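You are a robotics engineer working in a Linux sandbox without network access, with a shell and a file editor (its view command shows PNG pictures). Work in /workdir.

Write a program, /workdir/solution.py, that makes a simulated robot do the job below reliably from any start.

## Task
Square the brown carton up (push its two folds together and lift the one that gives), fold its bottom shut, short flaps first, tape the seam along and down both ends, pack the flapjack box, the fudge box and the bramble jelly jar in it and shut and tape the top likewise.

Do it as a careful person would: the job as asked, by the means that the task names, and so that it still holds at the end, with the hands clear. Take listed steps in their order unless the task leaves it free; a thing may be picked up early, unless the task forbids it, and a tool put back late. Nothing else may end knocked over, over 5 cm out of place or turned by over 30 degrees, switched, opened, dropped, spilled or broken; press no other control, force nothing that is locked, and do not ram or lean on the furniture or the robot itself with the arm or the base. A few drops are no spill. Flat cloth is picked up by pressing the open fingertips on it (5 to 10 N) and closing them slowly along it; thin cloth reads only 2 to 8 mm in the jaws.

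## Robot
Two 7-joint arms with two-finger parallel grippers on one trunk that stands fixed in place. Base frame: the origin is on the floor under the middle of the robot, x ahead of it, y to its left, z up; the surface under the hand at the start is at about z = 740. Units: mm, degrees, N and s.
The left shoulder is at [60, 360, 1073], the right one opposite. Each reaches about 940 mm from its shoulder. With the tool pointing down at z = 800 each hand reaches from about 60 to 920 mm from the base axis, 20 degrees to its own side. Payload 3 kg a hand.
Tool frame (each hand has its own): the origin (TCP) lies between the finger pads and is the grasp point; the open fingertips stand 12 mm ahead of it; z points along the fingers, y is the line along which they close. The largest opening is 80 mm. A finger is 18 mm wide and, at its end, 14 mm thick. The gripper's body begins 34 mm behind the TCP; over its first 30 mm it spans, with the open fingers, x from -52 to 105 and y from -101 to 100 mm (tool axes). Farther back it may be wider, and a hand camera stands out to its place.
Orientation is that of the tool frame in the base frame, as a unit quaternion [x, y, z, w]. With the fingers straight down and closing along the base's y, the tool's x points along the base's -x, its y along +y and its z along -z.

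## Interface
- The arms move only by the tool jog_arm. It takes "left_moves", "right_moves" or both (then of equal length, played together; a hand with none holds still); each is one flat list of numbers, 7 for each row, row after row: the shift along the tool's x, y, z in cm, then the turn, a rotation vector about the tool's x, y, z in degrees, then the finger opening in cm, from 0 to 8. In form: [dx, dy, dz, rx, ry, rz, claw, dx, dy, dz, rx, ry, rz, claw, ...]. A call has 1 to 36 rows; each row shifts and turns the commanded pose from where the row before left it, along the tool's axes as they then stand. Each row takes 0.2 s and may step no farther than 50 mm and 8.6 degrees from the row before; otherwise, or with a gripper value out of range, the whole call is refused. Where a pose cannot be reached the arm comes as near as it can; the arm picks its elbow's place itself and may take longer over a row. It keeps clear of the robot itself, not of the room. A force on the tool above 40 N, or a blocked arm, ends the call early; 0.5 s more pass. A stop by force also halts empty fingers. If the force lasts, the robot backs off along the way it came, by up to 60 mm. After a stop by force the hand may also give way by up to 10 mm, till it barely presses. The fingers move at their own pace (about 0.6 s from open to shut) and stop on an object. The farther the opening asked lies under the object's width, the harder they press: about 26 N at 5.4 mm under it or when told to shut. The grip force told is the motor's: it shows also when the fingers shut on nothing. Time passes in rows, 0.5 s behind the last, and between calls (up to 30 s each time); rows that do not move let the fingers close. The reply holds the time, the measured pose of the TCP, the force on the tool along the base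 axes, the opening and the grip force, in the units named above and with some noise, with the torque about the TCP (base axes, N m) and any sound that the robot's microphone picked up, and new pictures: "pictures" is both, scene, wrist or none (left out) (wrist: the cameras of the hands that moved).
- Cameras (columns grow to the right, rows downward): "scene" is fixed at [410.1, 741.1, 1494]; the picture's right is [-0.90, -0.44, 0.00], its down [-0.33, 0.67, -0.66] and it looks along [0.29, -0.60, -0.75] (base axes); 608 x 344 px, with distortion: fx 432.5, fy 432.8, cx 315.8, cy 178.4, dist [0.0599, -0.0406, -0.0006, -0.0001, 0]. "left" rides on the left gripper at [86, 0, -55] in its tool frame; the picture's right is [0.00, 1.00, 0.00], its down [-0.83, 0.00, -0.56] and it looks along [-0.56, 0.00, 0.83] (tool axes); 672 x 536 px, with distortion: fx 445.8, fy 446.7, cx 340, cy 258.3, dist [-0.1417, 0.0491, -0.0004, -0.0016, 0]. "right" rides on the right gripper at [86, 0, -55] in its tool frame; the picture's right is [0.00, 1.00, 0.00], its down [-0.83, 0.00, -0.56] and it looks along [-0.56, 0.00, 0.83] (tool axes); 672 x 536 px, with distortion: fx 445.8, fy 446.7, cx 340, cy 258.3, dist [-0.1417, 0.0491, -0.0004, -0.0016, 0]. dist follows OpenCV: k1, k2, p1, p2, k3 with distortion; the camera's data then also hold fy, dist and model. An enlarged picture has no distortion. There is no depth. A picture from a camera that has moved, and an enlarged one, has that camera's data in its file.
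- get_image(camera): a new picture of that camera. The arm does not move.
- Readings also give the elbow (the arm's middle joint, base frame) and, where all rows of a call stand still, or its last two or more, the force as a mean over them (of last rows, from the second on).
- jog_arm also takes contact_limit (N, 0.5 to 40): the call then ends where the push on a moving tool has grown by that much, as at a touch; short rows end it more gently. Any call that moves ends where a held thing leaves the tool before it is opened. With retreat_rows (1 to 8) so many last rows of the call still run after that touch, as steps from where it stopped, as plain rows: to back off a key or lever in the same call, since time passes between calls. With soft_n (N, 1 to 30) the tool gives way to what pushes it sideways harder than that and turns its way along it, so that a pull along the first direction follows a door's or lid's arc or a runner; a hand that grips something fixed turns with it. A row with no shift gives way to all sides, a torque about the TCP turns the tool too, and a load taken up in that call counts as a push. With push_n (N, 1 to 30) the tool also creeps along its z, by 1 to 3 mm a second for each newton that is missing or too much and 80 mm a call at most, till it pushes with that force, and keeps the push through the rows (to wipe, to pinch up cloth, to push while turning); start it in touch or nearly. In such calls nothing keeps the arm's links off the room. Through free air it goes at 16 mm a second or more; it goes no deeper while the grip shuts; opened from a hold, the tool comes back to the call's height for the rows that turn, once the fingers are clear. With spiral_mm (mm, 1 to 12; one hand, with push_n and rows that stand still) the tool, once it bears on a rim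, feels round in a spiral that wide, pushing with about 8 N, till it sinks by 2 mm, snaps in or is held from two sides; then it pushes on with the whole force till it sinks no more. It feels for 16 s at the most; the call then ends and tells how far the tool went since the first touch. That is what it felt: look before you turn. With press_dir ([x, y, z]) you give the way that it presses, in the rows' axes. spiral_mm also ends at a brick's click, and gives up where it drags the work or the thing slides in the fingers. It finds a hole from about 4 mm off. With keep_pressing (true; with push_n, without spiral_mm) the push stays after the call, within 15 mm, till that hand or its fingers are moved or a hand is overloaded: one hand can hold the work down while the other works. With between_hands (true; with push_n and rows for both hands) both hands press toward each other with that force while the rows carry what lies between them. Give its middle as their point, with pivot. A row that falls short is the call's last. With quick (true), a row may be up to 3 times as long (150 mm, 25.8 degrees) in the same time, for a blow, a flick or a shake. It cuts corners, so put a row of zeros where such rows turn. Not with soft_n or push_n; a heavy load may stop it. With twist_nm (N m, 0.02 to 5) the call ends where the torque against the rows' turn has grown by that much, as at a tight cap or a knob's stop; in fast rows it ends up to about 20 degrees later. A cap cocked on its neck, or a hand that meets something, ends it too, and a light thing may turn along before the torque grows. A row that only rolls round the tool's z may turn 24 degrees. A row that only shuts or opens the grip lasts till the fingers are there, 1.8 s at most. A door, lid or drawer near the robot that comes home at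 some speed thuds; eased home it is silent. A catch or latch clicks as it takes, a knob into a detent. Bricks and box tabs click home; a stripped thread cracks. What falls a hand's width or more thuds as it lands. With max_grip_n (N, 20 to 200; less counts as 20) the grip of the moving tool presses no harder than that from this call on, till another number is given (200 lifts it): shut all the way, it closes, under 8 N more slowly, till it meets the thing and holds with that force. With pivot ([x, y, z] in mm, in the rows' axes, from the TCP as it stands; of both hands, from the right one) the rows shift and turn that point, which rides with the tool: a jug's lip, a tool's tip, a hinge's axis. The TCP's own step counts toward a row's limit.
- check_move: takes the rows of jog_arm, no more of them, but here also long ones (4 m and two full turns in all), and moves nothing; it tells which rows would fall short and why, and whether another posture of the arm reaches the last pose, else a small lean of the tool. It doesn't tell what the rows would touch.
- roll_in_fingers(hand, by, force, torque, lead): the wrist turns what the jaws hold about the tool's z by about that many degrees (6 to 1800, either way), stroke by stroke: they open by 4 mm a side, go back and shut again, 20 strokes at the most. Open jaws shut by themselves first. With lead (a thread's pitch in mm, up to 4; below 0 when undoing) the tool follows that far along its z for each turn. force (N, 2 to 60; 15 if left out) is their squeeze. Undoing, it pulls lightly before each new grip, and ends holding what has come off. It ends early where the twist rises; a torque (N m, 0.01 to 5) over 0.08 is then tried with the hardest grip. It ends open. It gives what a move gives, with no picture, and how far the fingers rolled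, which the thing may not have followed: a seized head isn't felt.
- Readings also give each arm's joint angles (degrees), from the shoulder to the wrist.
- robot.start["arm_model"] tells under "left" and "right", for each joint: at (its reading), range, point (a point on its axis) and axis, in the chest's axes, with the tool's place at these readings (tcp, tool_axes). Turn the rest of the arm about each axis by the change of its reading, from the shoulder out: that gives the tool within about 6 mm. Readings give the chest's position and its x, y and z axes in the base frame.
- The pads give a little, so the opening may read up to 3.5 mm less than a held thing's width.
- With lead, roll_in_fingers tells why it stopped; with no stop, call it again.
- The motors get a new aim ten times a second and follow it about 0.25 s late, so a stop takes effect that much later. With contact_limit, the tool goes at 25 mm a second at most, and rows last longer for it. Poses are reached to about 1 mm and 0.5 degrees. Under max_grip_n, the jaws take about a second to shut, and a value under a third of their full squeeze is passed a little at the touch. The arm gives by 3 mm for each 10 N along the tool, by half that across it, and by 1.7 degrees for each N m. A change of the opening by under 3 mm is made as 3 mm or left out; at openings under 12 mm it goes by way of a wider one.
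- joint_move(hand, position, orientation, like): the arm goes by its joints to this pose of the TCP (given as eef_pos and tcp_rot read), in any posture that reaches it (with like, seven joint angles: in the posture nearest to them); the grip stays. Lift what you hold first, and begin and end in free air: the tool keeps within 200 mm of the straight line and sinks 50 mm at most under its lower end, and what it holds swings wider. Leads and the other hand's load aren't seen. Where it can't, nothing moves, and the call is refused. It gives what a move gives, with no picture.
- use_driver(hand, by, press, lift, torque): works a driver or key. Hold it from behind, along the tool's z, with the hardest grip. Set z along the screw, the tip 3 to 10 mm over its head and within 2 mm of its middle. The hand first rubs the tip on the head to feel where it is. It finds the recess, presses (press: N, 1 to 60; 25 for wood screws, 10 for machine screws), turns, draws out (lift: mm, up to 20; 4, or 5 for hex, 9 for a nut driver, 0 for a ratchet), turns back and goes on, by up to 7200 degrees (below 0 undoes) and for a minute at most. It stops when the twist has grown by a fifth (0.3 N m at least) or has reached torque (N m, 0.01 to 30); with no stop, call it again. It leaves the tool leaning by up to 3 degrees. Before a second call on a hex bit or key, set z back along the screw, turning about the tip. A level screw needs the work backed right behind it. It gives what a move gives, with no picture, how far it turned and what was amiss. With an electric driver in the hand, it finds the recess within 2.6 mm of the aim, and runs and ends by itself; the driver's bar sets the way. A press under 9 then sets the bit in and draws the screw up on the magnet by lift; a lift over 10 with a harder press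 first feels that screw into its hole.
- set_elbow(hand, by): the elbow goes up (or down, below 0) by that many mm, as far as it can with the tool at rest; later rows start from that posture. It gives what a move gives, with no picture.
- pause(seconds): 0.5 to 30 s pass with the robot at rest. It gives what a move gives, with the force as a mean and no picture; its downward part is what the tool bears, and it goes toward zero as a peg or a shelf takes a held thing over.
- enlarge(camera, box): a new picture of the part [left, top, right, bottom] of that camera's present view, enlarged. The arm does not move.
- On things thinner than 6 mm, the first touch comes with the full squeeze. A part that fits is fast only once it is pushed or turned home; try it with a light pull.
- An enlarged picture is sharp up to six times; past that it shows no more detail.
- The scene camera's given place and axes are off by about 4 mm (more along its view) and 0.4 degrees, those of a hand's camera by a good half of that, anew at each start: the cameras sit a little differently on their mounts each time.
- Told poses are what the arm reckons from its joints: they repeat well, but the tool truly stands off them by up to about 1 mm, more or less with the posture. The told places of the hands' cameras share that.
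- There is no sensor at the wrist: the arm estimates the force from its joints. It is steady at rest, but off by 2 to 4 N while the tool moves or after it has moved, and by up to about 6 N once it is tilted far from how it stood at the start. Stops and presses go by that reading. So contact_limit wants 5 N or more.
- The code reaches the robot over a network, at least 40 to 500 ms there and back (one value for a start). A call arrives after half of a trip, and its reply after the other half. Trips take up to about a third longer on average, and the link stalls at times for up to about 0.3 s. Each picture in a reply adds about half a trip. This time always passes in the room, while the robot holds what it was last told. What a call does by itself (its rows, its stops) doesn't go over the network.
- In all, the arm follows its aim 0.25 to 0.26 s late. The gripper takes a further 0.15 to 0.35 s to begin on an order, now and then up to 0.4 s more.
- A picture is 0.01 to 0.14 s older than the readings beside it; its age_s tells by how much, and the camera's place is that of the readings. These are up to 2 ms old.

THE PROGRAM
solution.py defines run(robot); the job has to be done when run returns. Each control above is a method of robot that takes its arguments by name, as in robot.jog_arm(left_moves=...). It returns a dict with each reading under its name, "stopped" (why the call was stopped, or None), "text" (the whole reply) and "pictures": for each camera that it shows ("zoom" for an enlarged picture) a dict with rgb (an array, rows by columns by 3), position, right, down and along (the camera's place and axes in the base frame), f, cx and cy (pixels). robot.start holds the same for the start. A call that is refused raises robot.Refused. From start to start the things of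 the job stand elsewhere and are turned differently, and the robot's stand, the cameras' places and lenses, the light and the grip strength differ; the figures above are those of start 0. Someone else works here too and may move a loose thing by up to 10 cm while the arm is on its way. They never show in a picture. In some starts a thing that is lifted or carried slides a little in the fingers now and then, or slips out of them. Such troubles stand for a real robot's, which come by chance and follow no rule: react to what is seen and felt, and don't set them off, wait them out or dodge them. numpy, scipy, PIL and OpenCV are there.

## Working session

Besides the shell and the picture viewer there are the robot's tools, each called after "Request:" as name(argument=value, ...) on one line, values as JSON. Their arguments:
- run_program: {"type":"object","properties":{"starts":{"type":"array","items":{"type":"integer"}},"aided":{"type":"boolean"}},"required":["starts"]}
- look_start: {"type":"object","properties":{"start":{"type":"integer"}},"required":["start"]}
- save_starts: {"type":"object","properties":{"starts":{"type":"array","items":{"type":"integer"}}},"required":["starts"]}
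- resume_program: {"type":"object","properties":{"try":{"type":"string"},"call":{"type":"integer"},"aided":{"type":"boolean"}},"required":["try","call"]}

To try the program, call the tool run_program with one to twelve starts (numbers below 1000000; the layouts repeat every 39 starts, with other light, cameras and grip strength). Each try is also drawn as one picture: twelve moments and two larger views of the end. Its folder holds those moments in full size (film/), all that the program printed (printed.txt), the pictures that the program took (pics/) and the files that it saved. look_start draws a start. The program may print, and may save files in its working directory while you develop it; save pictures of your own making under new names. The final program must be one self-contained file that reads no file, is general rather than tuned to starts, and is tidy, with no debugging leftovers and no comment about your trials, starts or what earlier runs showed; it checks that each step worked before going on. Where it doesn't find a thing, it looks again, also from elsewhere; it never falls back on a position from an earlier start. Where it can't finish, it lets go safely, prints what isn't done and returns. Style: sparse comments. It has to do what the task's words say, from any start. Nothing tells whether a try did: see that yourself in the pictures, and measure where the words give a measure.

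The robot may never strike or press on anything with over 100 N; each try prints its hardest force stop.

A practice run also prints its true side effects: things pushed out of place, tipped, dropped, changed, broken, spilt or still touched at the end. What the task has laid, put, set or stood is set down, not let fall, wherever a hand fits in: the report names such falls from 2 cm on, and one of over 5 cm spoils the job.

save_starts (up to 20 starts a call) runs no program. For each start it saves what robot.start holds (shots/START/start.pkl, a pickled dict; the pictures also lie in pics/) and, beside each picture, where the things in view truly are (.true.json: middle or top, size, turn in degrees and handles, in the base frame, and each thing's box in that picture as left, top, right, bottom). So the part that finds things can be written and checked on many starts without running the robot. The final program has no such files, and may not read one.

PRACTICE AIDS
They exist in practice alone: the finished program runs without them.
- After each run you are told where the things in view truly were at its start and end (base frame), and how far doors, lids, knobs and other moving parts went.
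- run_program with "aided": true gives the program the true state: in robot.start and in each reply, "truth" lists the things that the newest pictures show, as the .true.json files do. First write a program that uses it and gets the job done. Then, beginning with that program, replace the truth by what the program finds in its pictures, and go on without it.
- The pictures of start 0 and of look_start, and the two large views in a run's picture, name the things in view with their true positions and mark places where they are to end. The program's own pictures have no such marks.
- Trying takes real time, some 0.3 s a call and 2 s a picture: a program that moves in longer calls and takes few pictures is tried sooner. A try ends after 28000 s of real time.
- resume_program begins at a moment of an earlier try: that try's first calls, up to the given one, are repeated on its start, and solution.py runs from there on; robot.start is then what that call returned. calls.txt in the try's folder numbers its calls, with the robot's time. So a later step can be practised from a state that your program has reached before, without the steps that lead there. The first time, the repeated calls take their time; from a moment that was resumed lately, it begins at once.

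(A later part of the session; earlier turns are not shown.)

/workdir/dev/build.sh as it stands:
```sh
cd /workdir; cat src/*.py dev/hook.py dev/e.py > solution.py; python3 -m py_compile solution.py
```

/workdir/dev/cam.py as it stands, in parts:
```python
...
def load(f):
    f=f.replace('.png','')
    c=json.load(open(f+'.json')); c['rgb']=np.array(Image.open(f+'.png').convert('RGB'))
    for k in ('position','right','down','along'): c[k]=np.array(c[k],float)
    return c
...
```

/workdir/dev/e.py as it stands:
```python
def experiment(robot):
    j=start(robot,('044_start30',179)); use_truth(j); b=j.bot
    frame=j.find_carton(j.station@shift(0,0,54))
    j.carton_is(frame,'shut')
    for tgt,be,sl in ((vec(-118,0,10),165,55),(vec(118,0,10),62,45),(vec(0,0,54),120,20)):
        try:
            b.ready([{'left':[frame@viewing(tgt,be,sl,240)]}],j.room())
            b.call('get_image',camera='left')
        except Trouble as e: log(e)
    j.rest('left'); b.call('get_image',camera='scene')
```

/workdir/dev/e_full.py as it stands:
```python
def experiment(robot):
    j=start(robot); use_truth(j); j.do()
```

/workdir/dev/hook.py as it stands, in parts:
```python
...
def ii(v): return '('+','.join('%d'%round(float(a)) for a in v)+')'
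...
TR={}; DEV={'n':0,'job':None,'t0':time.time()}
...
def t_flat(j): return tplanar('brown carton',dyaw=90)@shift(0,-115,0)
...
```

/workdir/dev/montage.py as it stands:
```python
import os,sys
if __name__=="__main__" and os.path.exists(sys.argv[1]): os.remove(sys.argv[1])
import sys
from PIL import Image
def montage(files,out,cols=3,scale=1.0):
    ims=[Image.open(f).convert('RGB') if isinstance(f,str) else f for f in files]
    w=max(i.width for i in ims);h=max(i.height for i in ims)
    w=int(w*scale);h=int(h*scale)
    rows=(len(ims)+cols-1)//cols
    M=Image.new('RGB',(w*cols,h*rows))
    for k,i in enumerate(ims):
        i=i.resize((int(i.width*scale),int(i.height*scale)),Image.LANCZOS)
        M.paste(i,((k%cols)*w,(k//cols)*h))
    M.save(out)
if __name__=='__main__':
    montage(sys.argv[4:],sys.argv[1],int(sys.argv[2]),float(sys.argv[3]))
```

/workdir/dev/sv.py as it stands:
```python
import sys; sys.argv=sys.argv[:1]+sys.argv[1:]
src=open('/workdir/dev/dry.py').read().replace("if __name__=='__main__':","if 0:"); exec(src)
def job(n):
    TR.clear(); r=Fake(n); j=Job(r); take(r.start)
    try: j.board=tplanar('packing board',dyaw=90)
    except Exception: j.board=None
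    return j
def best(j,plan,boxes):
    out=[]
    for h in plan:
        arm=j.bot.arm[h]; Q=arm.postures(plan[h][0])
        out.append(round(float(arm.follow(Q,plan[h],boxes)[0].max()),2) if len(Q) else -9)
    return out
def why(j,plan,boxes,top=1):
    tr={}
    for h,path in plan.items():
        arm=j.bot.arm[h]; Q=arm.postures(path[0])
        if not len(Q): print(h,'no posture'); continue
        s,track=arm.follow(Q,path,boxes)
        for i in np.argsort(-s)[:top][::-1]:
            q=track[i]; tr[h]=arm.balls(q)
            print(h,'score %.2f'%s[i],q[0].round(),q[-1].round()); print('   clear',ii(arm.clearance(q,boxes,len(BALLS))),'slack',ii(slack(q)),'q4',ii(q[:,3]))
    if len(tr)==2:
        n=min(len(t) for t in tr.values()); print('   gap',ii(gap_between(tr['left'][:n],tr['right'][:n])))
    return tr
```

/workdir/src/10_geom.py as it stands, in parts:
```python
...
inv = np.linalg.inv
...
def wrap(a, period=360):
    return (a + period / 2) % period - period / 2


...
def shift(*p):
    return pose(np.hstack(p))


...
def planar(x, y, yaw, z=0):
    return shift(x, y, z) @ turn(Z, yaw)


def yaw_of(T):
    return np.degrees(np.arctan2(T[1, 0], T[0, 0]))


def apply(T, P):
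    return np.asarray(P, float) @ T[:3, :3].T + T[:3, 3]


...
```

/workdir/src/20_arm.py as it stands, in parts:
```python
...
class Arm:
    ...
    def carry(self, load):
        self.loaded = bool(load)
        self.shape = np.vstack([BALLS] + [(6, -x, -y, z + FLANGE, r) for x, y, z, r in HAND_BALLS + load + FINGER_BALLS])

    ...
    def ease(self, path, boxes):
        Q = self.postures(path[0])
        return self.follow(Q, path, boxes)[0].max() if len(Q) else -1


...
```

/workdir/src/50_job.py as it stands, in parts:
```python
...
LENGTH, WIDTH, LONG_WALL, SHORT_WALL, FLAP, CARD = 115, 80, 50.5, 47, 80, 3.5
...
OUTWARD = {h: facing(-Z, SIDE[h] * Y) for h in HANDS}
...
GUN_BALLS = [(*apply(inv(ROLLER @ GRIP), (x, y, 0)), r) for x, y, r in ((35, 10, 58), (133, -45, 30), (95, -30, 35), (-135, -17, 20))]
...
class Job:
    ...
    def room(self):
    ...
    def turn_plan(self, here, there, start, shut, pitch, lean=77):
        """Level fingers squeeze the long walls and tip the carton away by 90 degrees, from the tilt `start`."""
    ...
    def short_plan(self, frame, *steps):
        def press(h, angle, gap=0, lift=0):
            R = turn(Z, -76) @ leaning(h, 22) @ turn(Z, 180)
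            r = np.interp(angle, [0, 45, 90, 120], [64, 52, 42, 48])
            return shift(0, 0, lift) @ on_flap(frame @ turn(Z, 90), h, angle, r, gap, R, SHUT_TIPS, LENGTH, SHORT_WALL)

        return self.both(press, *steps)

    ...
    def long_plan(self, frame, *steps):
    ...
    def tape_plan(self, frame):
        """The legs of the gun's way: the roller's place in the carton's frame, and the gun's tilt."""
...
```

```bash
cd /workdir && cat runs/045_start30/log.txt | cut -c1-200; ls runs/045_start30/pics; python3 dev/montage.py tmp/m.png 2 0.9 $(ls runs/045_start30/pics/*.png | tail -4)
```

```text
    carton off (-1,0,0) 3.1
    ready 0 [0.69] [('l', None)]
  ! 181 get_image  {'taken': ''}
    ready 0 [1.0] [('l', None)]
  ! 183 get_image  {'taken': ''}
    ready 0 [1.0] [('l', None)]
  ! 185 get_image  {'taken': ''}
    ready 0 [0.99] [('l', None)]
  ! 187 get_image  {'taken': ''}
end call 187 real 1197 s
221_left.json
221_left.png
223_left.json
223_left.png
225_left.json
225_left.png
227_scene.json
227_scene.png
```

View /workdir/tmp/m.png

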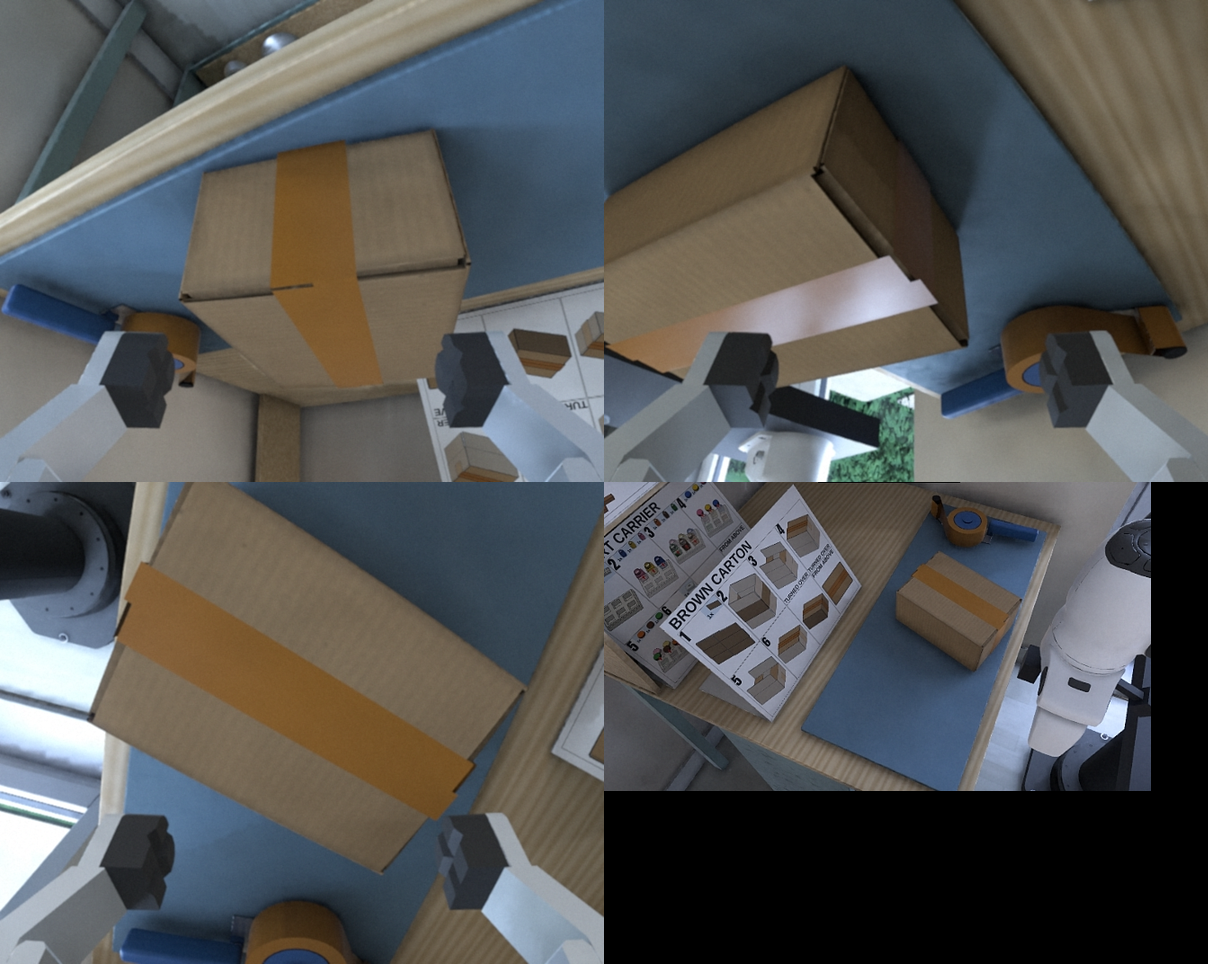

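```bash
cd /workdir
python3 - <<'E'
import json,glob,numpy as np
for n in range(39):
    c=json.load(open(glob.glob(f'shots/{n}/pics/*scene.json')[0]))
    T={t['name']:t for f in glob.glob(f'shots/{n}/pics/*.true.json') for t in json.load(open(f))['things']}
    b=T.get('packing board')
    print(n,np.round(c['position']).astype(int),np.round(c['along'],2),round(c['f']),b and (np.round(b['centre']).astype(int),b['yaw']))
E
python3 dev/montage.py tmp/m.png 3 0.8 $(for n in 2 3 5 7 8 9 14 18 21 24 33 38; do ls shots/$n/pics/*scene.png; done)
```

```text
0 [ 410  741 1494] [ 0.29 -0.6  -0.75] 432 (array([576,  16, 746]), -89.0)
1 [ 470  682 1589] [ 0.25 -0.52 -0.82] 466 (array([621,   8, 746]), -90.0)
2 [ 430  781 1475] [ 0.37 -0.6  -0.7 ] 424 None
3 [ 407 -254 1593] [ 0.35  0.43 -0.83] 418 None
4 [ 392  175 1743] [ 0.21  0.02 -0.98] 412 (array([623,  23, 746]), -90.0)
5 [ 444  100 1758] [ 0.18  0.05 -0.98] 388 (array([625,  21, 746]), -91.0)
6 [ 342 1001 1725] [ 0.26 -0.64 -0.72] 466 (array([632,  17, 746]), -91.0)
7 [ 471  888 1360] [ 0.09 -0.81 -0.58] 415 (array([570,  -7, 746]), -90.0)
8 [ 512  684 1593] [ 0.24 -0.49 -0.84] 466 (array([723,  78, 746]), -89.0)
9 [ 444  805 1419] [ 0.36 -0.65 -0.66] 404 (array([682,  26, 746]), -90.0)
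10 [ 482  614 1610] [ 0.25 -0.47 -0.85] 466 (array([722,  46, 746]), -90.0)
11 [ 440  201 1742] [ 0.2  -0.07 -0.98] 412 (array([622,   2, 746]), -90.0)
12 [ -92 1316 1817] [ 0.41 -0.69 -0.6 ] 466 (array([577,  44, 746]), -90.0)
13 [ 454  732 1509] [ 0.31 -0.55 -0.77] 421 (array([679,  51, 746]), -90.0)
14 [ 816  208 1531] [-0.16 -0.63 -0.76] 459 (array([ 518, -435,  746]), -135.0)
15 [ 448  786 1468] [ 0.28 -0.68 -0.68] 439 (array([629,  39, 746]), -90.0)
16 [ 387  697 1492] [ 0.43 -0.56 -0.71] 459 (array([731,   2, 746]), -90.0)
17 [ 425  803 1329] [ 0.38 -0.76 -0.53] 465 (array([730,  19, 746]), -90.0)
18 [ 367 -287 1599] [ 0.31  0.43 -0.85] 382 (array([630,  14, 746]), -90.0)
19 [ 324  591 1564] [ 0.3  -0.49 -0.82] 410 (array([635,  45, 746]), -90.0)
20 [ 309 1074 1536] [ 0.33 -0.76 -0.56] 466 (array([731,  21, 746]), -89.0)
21 [ 956  536 1680] [-0.27 -0.67 -0.69] 466 (array([ 547, -419,  746]), -135.0)
22 [ 724  115 1596] [-0.08 -0.53 -0.85] 424 (array([ 526, -431,  746]), -135.0)
23 [ 844  661 1595] [-0.19 -0.79 -0.58] 466 (array([ 536, -429,  746]), -135.0)
24 [ 207 1047 1579] [ 0.36 -0.73 -0.58] 466 (array([638,   2, 746]), -90.0)
25 [ 135 1072 1494] [ 0.36 -0.75 -0.55] 466 (array([570,   3, 746]), -90.0)
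26 [ 405  251 1738] [ 0.26 -0.09 -0.96] 463 (array([632,  -2, 746]), -89.0)
27 [ 529  666 1561] [ 0.27 -0.52 -0.81] 466 (array([730,  13, 746]), -89.0)
28 [-415 1570 2097] [ 0.47 -0.67 -0.58] 466 (array([572,  49, 746]), -90.0)
29 [-104 1350 1742] [ 0.44 -0.71 -0.56] 466 (array([634,  25, 746]), -91.0)
30 [ 491  656 1588] [ 0.23 -0.51 -0.83] 466 (array([632,  26, 746]), -90.0)
31 [ 854  125 1601] [-0.17 -0.51 -0.84] 466 (array([ 535, -428,  746]), -135.0)
32 [ 282 1405 1816] [ 0.28 -0.77 -0.57] 466 (array([723,  16, 746]), -90.0)
33 [ 182 1073 1577] [ 0.35 -0.72 -0.6 ] 466 (array([632,  21, 746]), -91.0)
34 [ 311  212 1745] [ 0.31 -0.05 -0.95] 466 (array([629,  34, 746]), -89.0)
35 [ 461  871 1405] [ 0.2  -0.75 -0.63] 409 (array([676,  60, 746]), -89.0)
36 [ 513  614 1621] [ 0.11 -0.51 -0.86] 466 (array([626,   3, 746]), -89.0)
37 [  26 1111 1978] [ 0.4  -0.58 -0.71] 466 (array([676, -14, 746]), -90.0)
38 [ 411  -78 2058] [ 0.19 -0.17 -0.97] 466 (array([ 540, -410,  746]), -135.0)
```

View /workdir/tmp/m.png

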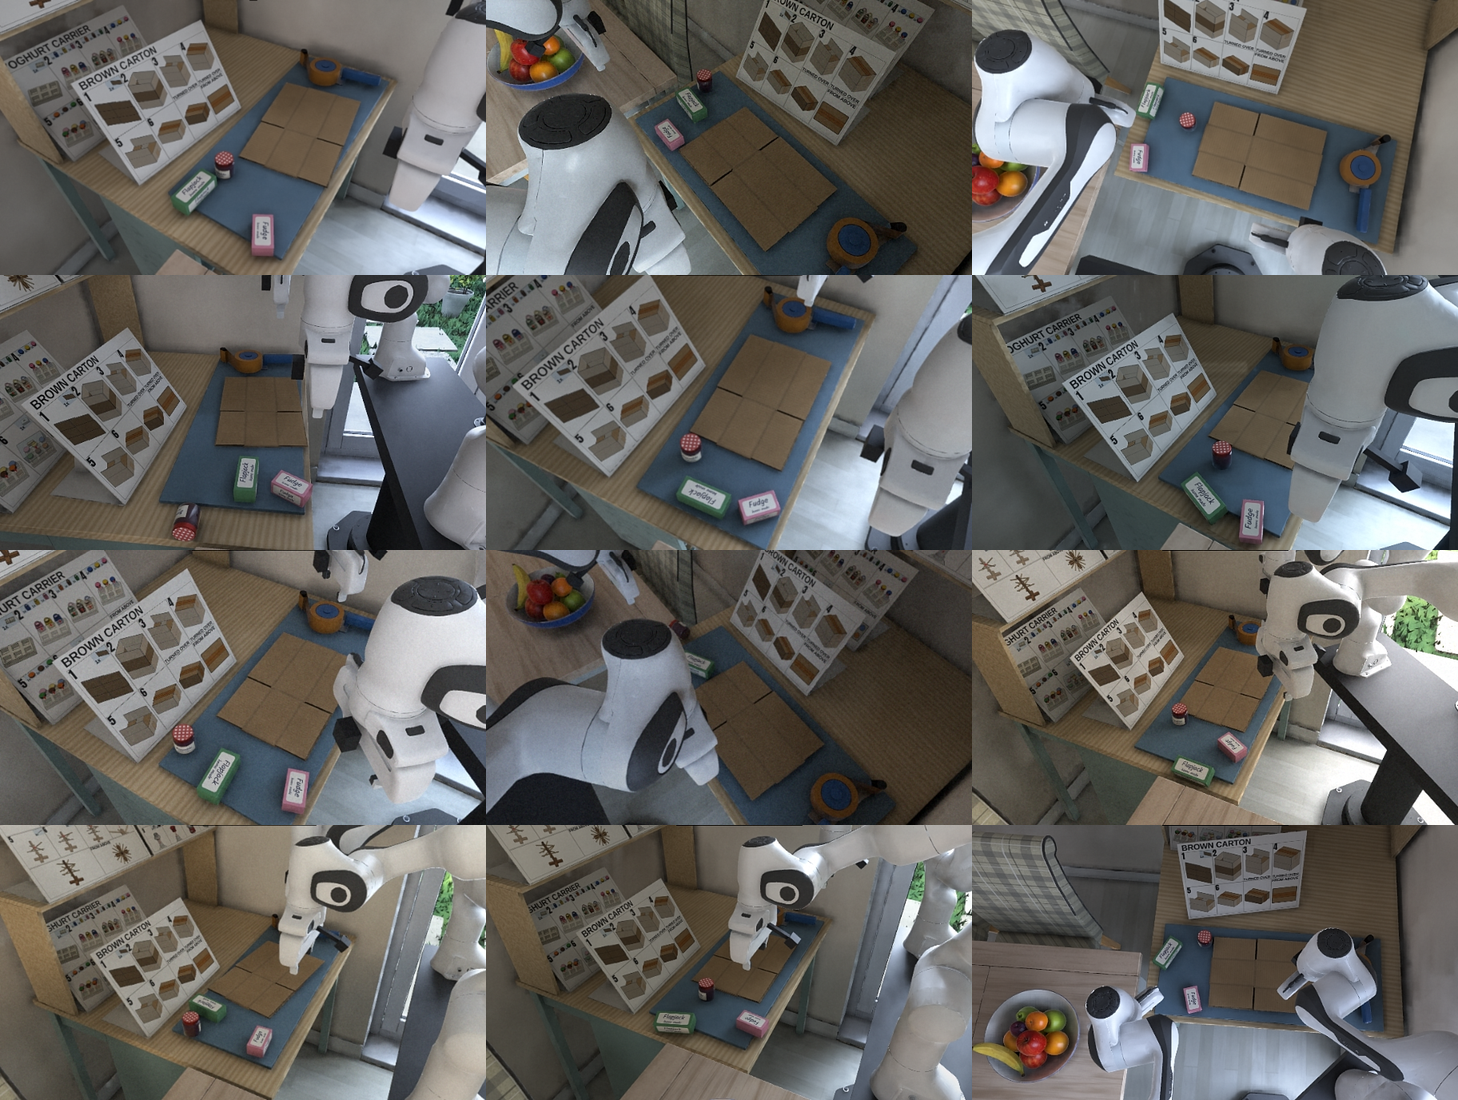

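```bash
cd /workdir && cp dev/e_full.py dev/e.py && sh dev/build.sh && cat > tmp/sv1.py <<'E'
import sys
N=int(sys.argv[1]); VS=eval(sys.argv[2]); US=eval(sys.argv[3]); YS=eval(sys.argv[4])
exec(open('/workdir/dev/sv.py').read())
j=job(N); arm=j.bot.arm
def e(h,p): return max(0,arm[h].ease(p,j.room()))
def f(x): return '%d'%min(9,x*10) if x>0 else '.'
print('v u yaw | tape54 tape130 | turnL turnR (3 pitches) | spread L R | short L R | long L R | pins hold')
for v,u,yaw in itertools.product(VS,US,YS):
    st=j.board@planar(v,u,yaw); s='%4d %4d %3d | '%(v,u,yaw)
    arm['right'].carry(GUN_BALLS)
    s+=''.join(f(e('right',sum(j.tape_plan(st@shift(0,0,z)).values(),[]))) for z in (54,130))+' | '
    arm['right'].carry([])
    s+=' '.join(''.join(f(e(h,p)) for h,p in j.turn_plan(st,st,180,True,pi).items()) for pi in (-80,-65,-45))+' | '
    fr=st@shift(0,0,130)
    s+=''.join(f(e(h,p)) for h,p in j.short_plan(fr,(0,18,60),(0,18),60,120).items())+' '
    s+=''.join(f(e(h,p)) for h,p in j.long_plan(fr,(-75,22,110),(-75,22),-30,0,30,60,95).items())+' '
    s+=f(e('left',[fr @ shift(0, 60, SHORT_WALL + CARD + 12 + z) @ OUTWARD['left'] for z in (110, 50, -21)]))
    print(s,flush=True)
E
(python3 tmp/sv1.py 14 "(-80,-40)" "(-30,30,90)" "(15,30,45,60,75)" > tmp/sv14.txt &  python3 tmp/sv1.py 16 "(-95,-75,-58)" "(-30,10,50)" "(-30,-24,-18,-12)" > tmp/sv16.txt; wait); paste tmp/sv14.txt tmp/sv16.txt | tail -n +2
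```

```text
 -80  -30  15 | .. | 9. 9. 0. | 69 .8 .	 -95  -30 -30 | 55 | 96 .5 .2 | 99 99 9
 -80  -30  30 | .. | 9. 9. 6. | 99 99 .	 -95  -30 -24 | 99 | 92 90 2. | 99 99 9
 -80  -30  45 | .3 | 58 69 79 | 99 99 .	 -95  -30 -18 | 67 | 9. 9. 5. | 99 99 9
 -80  -30  60 | .7 | .9 .9 .9 | 99 99 .	 -95  -30 -12 | .. | 9. 9. 7. | 99 99 9
 -80  -30  75 | 59 | .9 .9 .7 | .9 99 .	 -95   10 -30 | 34 | 94 .4 .6 | 99 99 9
 -80   30  15 | .. | 94 94 .4 | 99 99 .	 -95   10 -24 | 88 | 99 99 39 | 99 99 9
 -80   30  30 | .. | 99 99 59 | 99 99 .	 -95   10 -18 | .8 | 99 99 69 | 99 99 9
 -80   30  45 | .3 | 99 99 99 | 99 99 6	 -95   10 -12 | .. | 99 98 88 | 99 99 9
 -80   30  60 | .7 | .9 .9 .9 | 99 99 9	 -95   50 -30 | 22 | 91 .2 .3 | 98 99 9
 -80   30  75 | 55 | .9 .9 .7 | 99 99 9	 -95   50 -24 | 66 | 97 97 39 | 99 99 9
 -80   90  15 | .. | 92 93 .3 | 99 99 .	 -95   50 -18 | .6 | 99 99 79 | 99 99 9
 -80   90  30 | .. | 99 99 59 | 99 99 5	 -95   50 -12 | .. | 99 99 89 | 9. 99 9
 -80   90  45 | .3 | 99 99 99 | 99 99 9	 -75  -30 -30 | 56 | .7 .5 .2 | 99 99 9
 -80   90  60 | .3 | .9 .9 09 | 99 99 9	 -75  -30 -24 | 98 | 92 90 .. | 99 99 9
 -80   90  75 | .. | .9 .9 .7 | 99 99 9	 -75  -30 -18 | .. | 9. 9. 3. | 99 99 9
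 -40  -30  15 | .. | .. .. .. | 49 .9 .	 -75  -30 -12 | .. | 9. 9. 6. | 99 99 9
 -40  -30  30 | .0 | 9. 9. 3. | 99 .9 .	 -75   10 -30 | 45 | .5 .5 .6 | 99 99 9
 -40  -30  45 | .. | 68 79 99 | 99 .9 .	 -75   10 -24 | 89 | 99 99 .9 | 99 99 9
 -40  -30  60 | .. | .9 .9 .9 | .9 .9 .	 -75   10 -18 | .. | 99 99 49 | 99 99 9
 -40  -30  75 | .6 | .2 .. .. | .9 .9 .	 -75   10 -12 | .. | 99 98 68 | 9. 99 9
 -40   30  15 | .. | .7 .7 .8 | 79 .9 .	 -75   50 -30 | 33 | .2 .3 .4 | 97 99 9
 -40   30  30 | .. | 99 99 39 | 99 .9 .	 -75   50 -24 | .7 | 98 98 .9 | 97 99 9
 -40   30  45 | .. | 99 99 89 | 99 69 .	 -75   50 -18 | .. | 99 99 59 | 9. 99 9
 -40   30  60 | .. | .9 .9 .4 | 99 99 .	 -75   50 -12 | .. | 99 99 79 | 9. 99 9
 -40   30  75 | .0 | .0 .. .. | .9 99 .	 -58  -30 -30 | 67 | .7 .5 .2 | 99 99 9
 -40   90  15 | .. | .6 .6 .7 | 99 .9 .	 -58  -30 -24 | .6 | 92 .0 .. | 99 99 9
 -40   90  30 | .. | 99 99 29 | 99 .9 .	 -58  -30 -18 | .. | 9. 9. 1. | 99 99 9
 -40   90  45 | .. | 99 99 79 | 99 99 .	 -58  -30 -12 | .. | 9. 9. 5. | 9. 99 9
 -40   90  60 | .. | .8 .5 02 | 99 99 .	 -58   10 -30 | 55 | .5 .6 .7 | 98 99 9
 -40   90  75 | .. | .0 .. .. | 99 99 .	 -58   10 -24 | .5 | 99 .9 .9 | 98 99 9
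	 -58   10 -18 | .. | 99 99 29 | 9. 99 9
	 -58   10 -12 | .. | 99 98 58 | 9. 99 9
	 -58   50 -30 | 44 | .3 .3 .5 | 95 99 9
	 -58   50 -24 | .. | 98 .8 .9 | 92 99 9
	 -58   50 -18 | .. | 99 99 29 | 9. 99 9
	 -58   50 -12 | .. | 99 99 69 | 9. 99 9
```

```bash
cd /workdir && cat > tmp/sv2.py <<'E'
import sys
exec(open('/workdir/dev/sv.py').read())
j=job(14); arm=j.bot.arm
st=j.board@planar(-80,30,65)
for pi in (-65,-45,-25):
    why(j,{'left':j.turn_plan(st,st,180,True,pi)['left']},j.room())
st=j.board@planar(-80,30,50)
arm['right'].carry(GUN_BALLS)
for z in (54,130):
    why(j,{'right':sum(j.tape_plan(st@shift(0,0,z)).values(),[])},j.room(),2)
E
python3 tmp/sv2.py
```

```text
left no posture
left no posture
left score -0.81 [-42. -50.  99. 121. 162.  38.  37.] [-80. -18. 127. 119. 135.  53. 110.]
   clear (22,-8,-2,-2,11,28,47,65,82,97,112,127,143,144,142,140,167) slack (2,-16,-16,-15,-8,-2,4,8,11,13,13,13,12,12,12,14,9) q4 (121,115,108,108,109,110,110,110,110,110,110,109,108,108,111,116,119)
right score -0.91 [ 17.  52. -50.  86. 127. 134.  86.] [  58.   32. -105.  148.   34.  153.  -37.]
   clear (89,-27,-18,8,20,49,94,93,140,180,191,170,123,95,103,67,98,116,120,129) slack (33,15,19,16,21,34,31,30,20,11,18,26,23,19,20,23,25,29,26,26) q4 (86,68,75,80,81,88,102,103,117,124,136,141,151,155,154,151,149,145,148,148)
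right score -0.91 [ 14.  50. -46.  86. 123. 132.  85.] [  61.   27. -109.  149.   36.  150.  -32.]
   clear (89,-27,-18,8,20,49,94,93,140,180,191,170,123,95,103,67,98,116,120,125) slack (34,16,20,17,22,35,34,33,25,20,24,31,22,18,19,23,25,28,26,25) q4 (86,68,75,79,81,88,102,102,116,124,138,143,152,156,155,151,149,146,148,149)
right score 0.43 [-50.  44.  48.  84.  71.  93.  88.] [-91. -25.  39. 148.  43. 156. -12.]
   clear (103,13,22,49,60,89,72,69,43,42,91,104,106,78,75,23,48,55,64,101) slack (31,16,18,16,20,32,57,60,55,45,30,27,21,15,16,16,19,22,20,23) q4 (84,74,80,83,83,89,103,104,119,129,144,147,153,159,158,158,155,152,154,148)
right score 0.43 [ 128.  -45. -130.   84.   70.   92.   88.] [  85.   26. -138.  147.   42.  157.  -14.]
   clear (99,13,22,49,60,89,67,64,36,34,96,112,108,81,78,18,46,54,65,104) slack (31,15,18,15,20,30,36,35,39,42,30,27,21,15,16,16,19,22,20,22) q4 (84,74,80,83,83,89,103,104,119,129,144,147,153,159,158,158,155,152,154,147)
```

```bash
cd /workdir && cat > tmp/sv3.py <<'E'
import sys
exec(open('/workdir/dev/sv.py').read())
for n in range(39):
    j=job(n)
    if j.board is None:
        print(n,'no board',{k:(ii(v['centre']),v['yaw']) for k,v in TR.items() if 'flap ' not in k+' ' and 'wall' not in k}); continue
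    Bi=inv(j.board); s='%2d x%d '%(n,j.board[0,3])
    def p(name):
        t=[v for k,v in TR.items() if k.endswith(name)]
        if not t: return '-'
        t=t[0]; P=apply(Bi,t['centre']); return '%s %d%s'%(ii(P),wrap(t['yaw']-yaw_of(j.board),180),' t%d'%t['tilt'] if abs(t.get('tilt',0))>1 else '')
    F=Bi@t_flat(j)
    print(s,'flat',ii(F[:2,3]),'%d'%yaw_of(F),'| gun',p('tape gun'),'| jar',p('jar'),'| flap',p('flapjack box'),'| fud',p('fudge box'))
print([ (k,v) for k,v in TR.items() if 'jar' in k or 'gun' in k])
E
python3 tmp/sv3.py
```

```text
 0 x576  flat (1,-15) 0 | gun (3,-303,29) 5 | jar (-95,276,31) 56 | flap (117,387,20) 1 | fud (-106,370,18) -13
 1 x621  flat (-1,-15) 0 | gun (6,-303,29) 5 | jar (134,341,31) -71 | flap (-1,360,20) -49 | fud (-108,346,18) 74Traceback (most recent call last):
  File "/workdir/tmp/sv3.py", line 6, in <module>
    print(n,'no board',{k:(ii(v['centre']),v['yaw']) for k,v in TR.items() if 'flap ' not in k+' ' and 'wall' not in k}); continue
                              ~^^^^^^^^^^
KeyError: 'centre'
```

```bash
cd /workdir && sed -i "s/print(n,'no board'.*/j.board=planar(*{2:(680,30),3:(725,20)}[n],0,752)/" tmp/sv3.py && sed -i "s/t=t\[0\]; P=/t=t[0]\n        if 'centre' not in t: return str(t)\n        P=/" tmp/sv3.py && python3 tmp/sv3.py | cut -c1-260
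```

```text
 0 x576  flat (1,-15) 0 | gun (3,-303,29) 5 | jar (-95,276,31) 56 | flap (117,387,20) 1 | fud (-106,370,18) -13
 1 x621  flat (-1,-15) 0 | gun (6,-303,29) 5 | jar (134,341,31) -71 | flap (-1,360,20) -49 | fud (-108,346,18) 74
 2 x680  flat (31,-21) 7 | gun - | jar (131,288,31) -2 | flap (153,390,20) 87 | fud (-56,403,18) -60
 3 x725  flat (10,21) 0 | gun - | jar (94,398,31) 26 | flap (7,356,20) 85 | fud (-111,303,18) 89
 4 x623  flat (0,-15) 0 | gun - | jar (141,371,31) 77 | flap (-42,389,20) 8 | fud (71,331,18) 87
 5 x625  flat (0,-15) 0 | gun - | jar (28,271,31) -60 | flap (66,418,15) 0 t19 | fud (-126,389,18) 15
 6 x632  flat (-15,37) -8 | gun (4,-302,29) 5 | jar (136,374,31) 28 | flap (26,364,20) -32 | fud (-116,359,18) -20
 7 x570  flat (-32,-42) 5 | gun (4,-303,29) 5 | jar (83,461,13) 2 t91 | flap (-30,329,20) -89 | fud (-138,348,18) -28
 8 x723  flat (1,-15) 0 | gun (1,-303,29) 5 | jar (93,264,31) 20 | flap (7,359,20) 1 | fud (-116,326,18) 42
 9 x682  flat (0,-15) 0 | gun (3,-303,29) 5 | jar (45,280,31) 35 | flap (23,407,19) -22 t15 | fud (-104,406,17) -69 t14
10 x722  flat (0,-15) 0 | gun (2,-303,29) 5 | jar (91,260,31) 58 | flap (-10,354,20) -74 | fud (-133,275,18) -49
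11 x622  flat (0,-15) 0 | gun (4,-303,29) 5 | jar (64,317,31) 3 | flap (-89,373,20) -2 | fud (-96,271,18) 31
12 x577  flat (24,-54) 3 | gun (3,-303,29) 5 | jar (144,380,31) -78 | flap (120,279,20) -5 | fud (-134,391,18) -13
13 x679  flat (0,-15) 0 | gun (6,-303,29) 5 | jar (130,353,31) -74 | flap (-70,382,20) 30 | fud (-118,265,18) -77
14 x518  flat (0,-15) 0 | gun (2,-303,29) 5 | jar (143,327,31) 33 | flap (20,358,20) -84 | fud (-146,301,18) -72
15 x629  flat (1,-15) 0 | gun (2,-303,29) 5 | jar (91,389,31) 38 | flap (-19,351,20) 67 | fud (-129,267,18) 67
16 x731  flat (-1,-15) 0 | gun (5,-303,29) 5 | jar (66,260,31) -31 | flap (7,377,20) -61 | fud (-116,341,18) 73
17 x730  flat (1,-15) 0 | gun (3,-303,29) 5 | jar (109,334,31) 59 | flap (-9,343,20) 22 | fud (-126,283,18) -59
18 x630  flat (0,-15) 0 | gun - | jar (24,459,14) 3 t91 | flap (-14,285,20) -62 | fud (-110,416,15) -34 t12
19 x635  flat (0,-15) 0 | gun (5,-303,29) 5 | jar (107,369,31) -78 | flap (5,316,20) 70 | fud (-107,373,18) 76
20 x731  flat (0,-15) 0 | gun (4,-303,29) 5 | jar (75,269,31) -89 | flap (-11,386,20) -35 | fud (-128,343,18) -64
21 x547  flat (1,-15) 0 | gun (2,-303,29) 5 | jar (86,247,31) -5 | flap (-48,417,15) -1 t19 | fud (-120,294,18) -26
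22 x526  flat (1,-15) 0 | gun (4,-303,29) 5 | jar (136,269,31) 66 | flap (-6,330,20) -23 | fud (-137,300,18) 20
23 x536  flat (0,-15) 0 | gun (3,-303,29) 5 | jar (71,327,31) -20 | flap (-5,320,20) 85 | fud (-148,307,18) -34
24 x638  flat (7,-19) -9 | gun (2,-303,29) 5 | jar (105,382,31) -20 | flap (109,285,20) -7 | fud (-104,342,18) -84
25 x570  flat (0,-15) 0 | gun (3,-303,29) 5 | jar (102,259,31) 1 | flap (25,376,20) -7 | fud (-97,349,18) 26
26 x632  flat (1,-15) 0 | gun (3,-303,29) 5 | jar (11,305,31) -66 | flap (40,386,20) 1 | fud (-124,388,18) 48
27 x730  flat (1,-15) 0 | gun (4,-303,29) 5 | jar (124,387,31) -49 | flap (15,390,20) 61 | fud (-81,362,18) 85
28 x572  flat (-1,-15) 0 | gun (5,-303,29) 5 | jar (7,255,31) -78 | flap (-7,364,20) 34 | fud (-141,296,18) -49
29 x634  flat (0,-15) 0 | gun (5,-303,29) 5 | jar (5,260,31) -56 | flap (59,415,17) -20 t13 | fud (-108,411,15) -19 t16
30 x632  flat (0,-15) 0 | gun (4,-303,29) 5 | jar (141,300,31) -55 | flap (10,361,20) -34 | fud (-148,270,18) 45
31 x535  flat (1,-15) 0 | gun (3,-303,29) 5 | jar (136,334,31) -48 | flap (17,383,20) -70 | fud (-84,342,18) 70
32 x723  flat (1,-15) 0 | gun (3,-303,29) 5 | jar (98,257,31) -80 | flap (-4,320,20) 85 | fud (-100,341,18) -40
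33 x632  flat (-1,-15) 0 | gun - | jar (36,261,31) -39 | flap (54,418,17) 18 t13 | fud (-157,319,18) -4
34 x629  flat (6,-38) 8 | gun (6,-302,29) 5 | jar (119,291,31) 88 | flap (11,328,20) -83 | fud (94,414,15) -69 t14
35 x676  flat (0,-15) 0 | gun (3,-303,29) 5 | jar (127,258,31) -69 | flap (12,303,20) -73 | fud (-148,389,18) 70
36 x626  flat (0,-15) 0 | gun (4,-303,29) 5 | jar (72,381,31) -77 | flap (-5,320,20) 85 | fud (-94,296,18) 4
37 x676  flat (0,-15) 0 | gun (5,-303,29) 5 | jar (139,255,31) -46 | flap (73,378,20) -79 | fud (-127,387,18) 62
38 x540  flat (1,-15) 0 | gun - | jar (110,243,31) -3 | flap (51,373,20) -27 | fud (-112,267,18) 16
[('bramble jelly jar', {'name': 'bramble jelly jar', 'centre': [789.0, -316.0, 783.0], 'size': [52.0, 52.0, 63.0], 'yaw': 132.0, 'tilt': 0, 'foot_top_z': [752.0, 815.0], 'box': [-18, 234, -3, 279]})]
```

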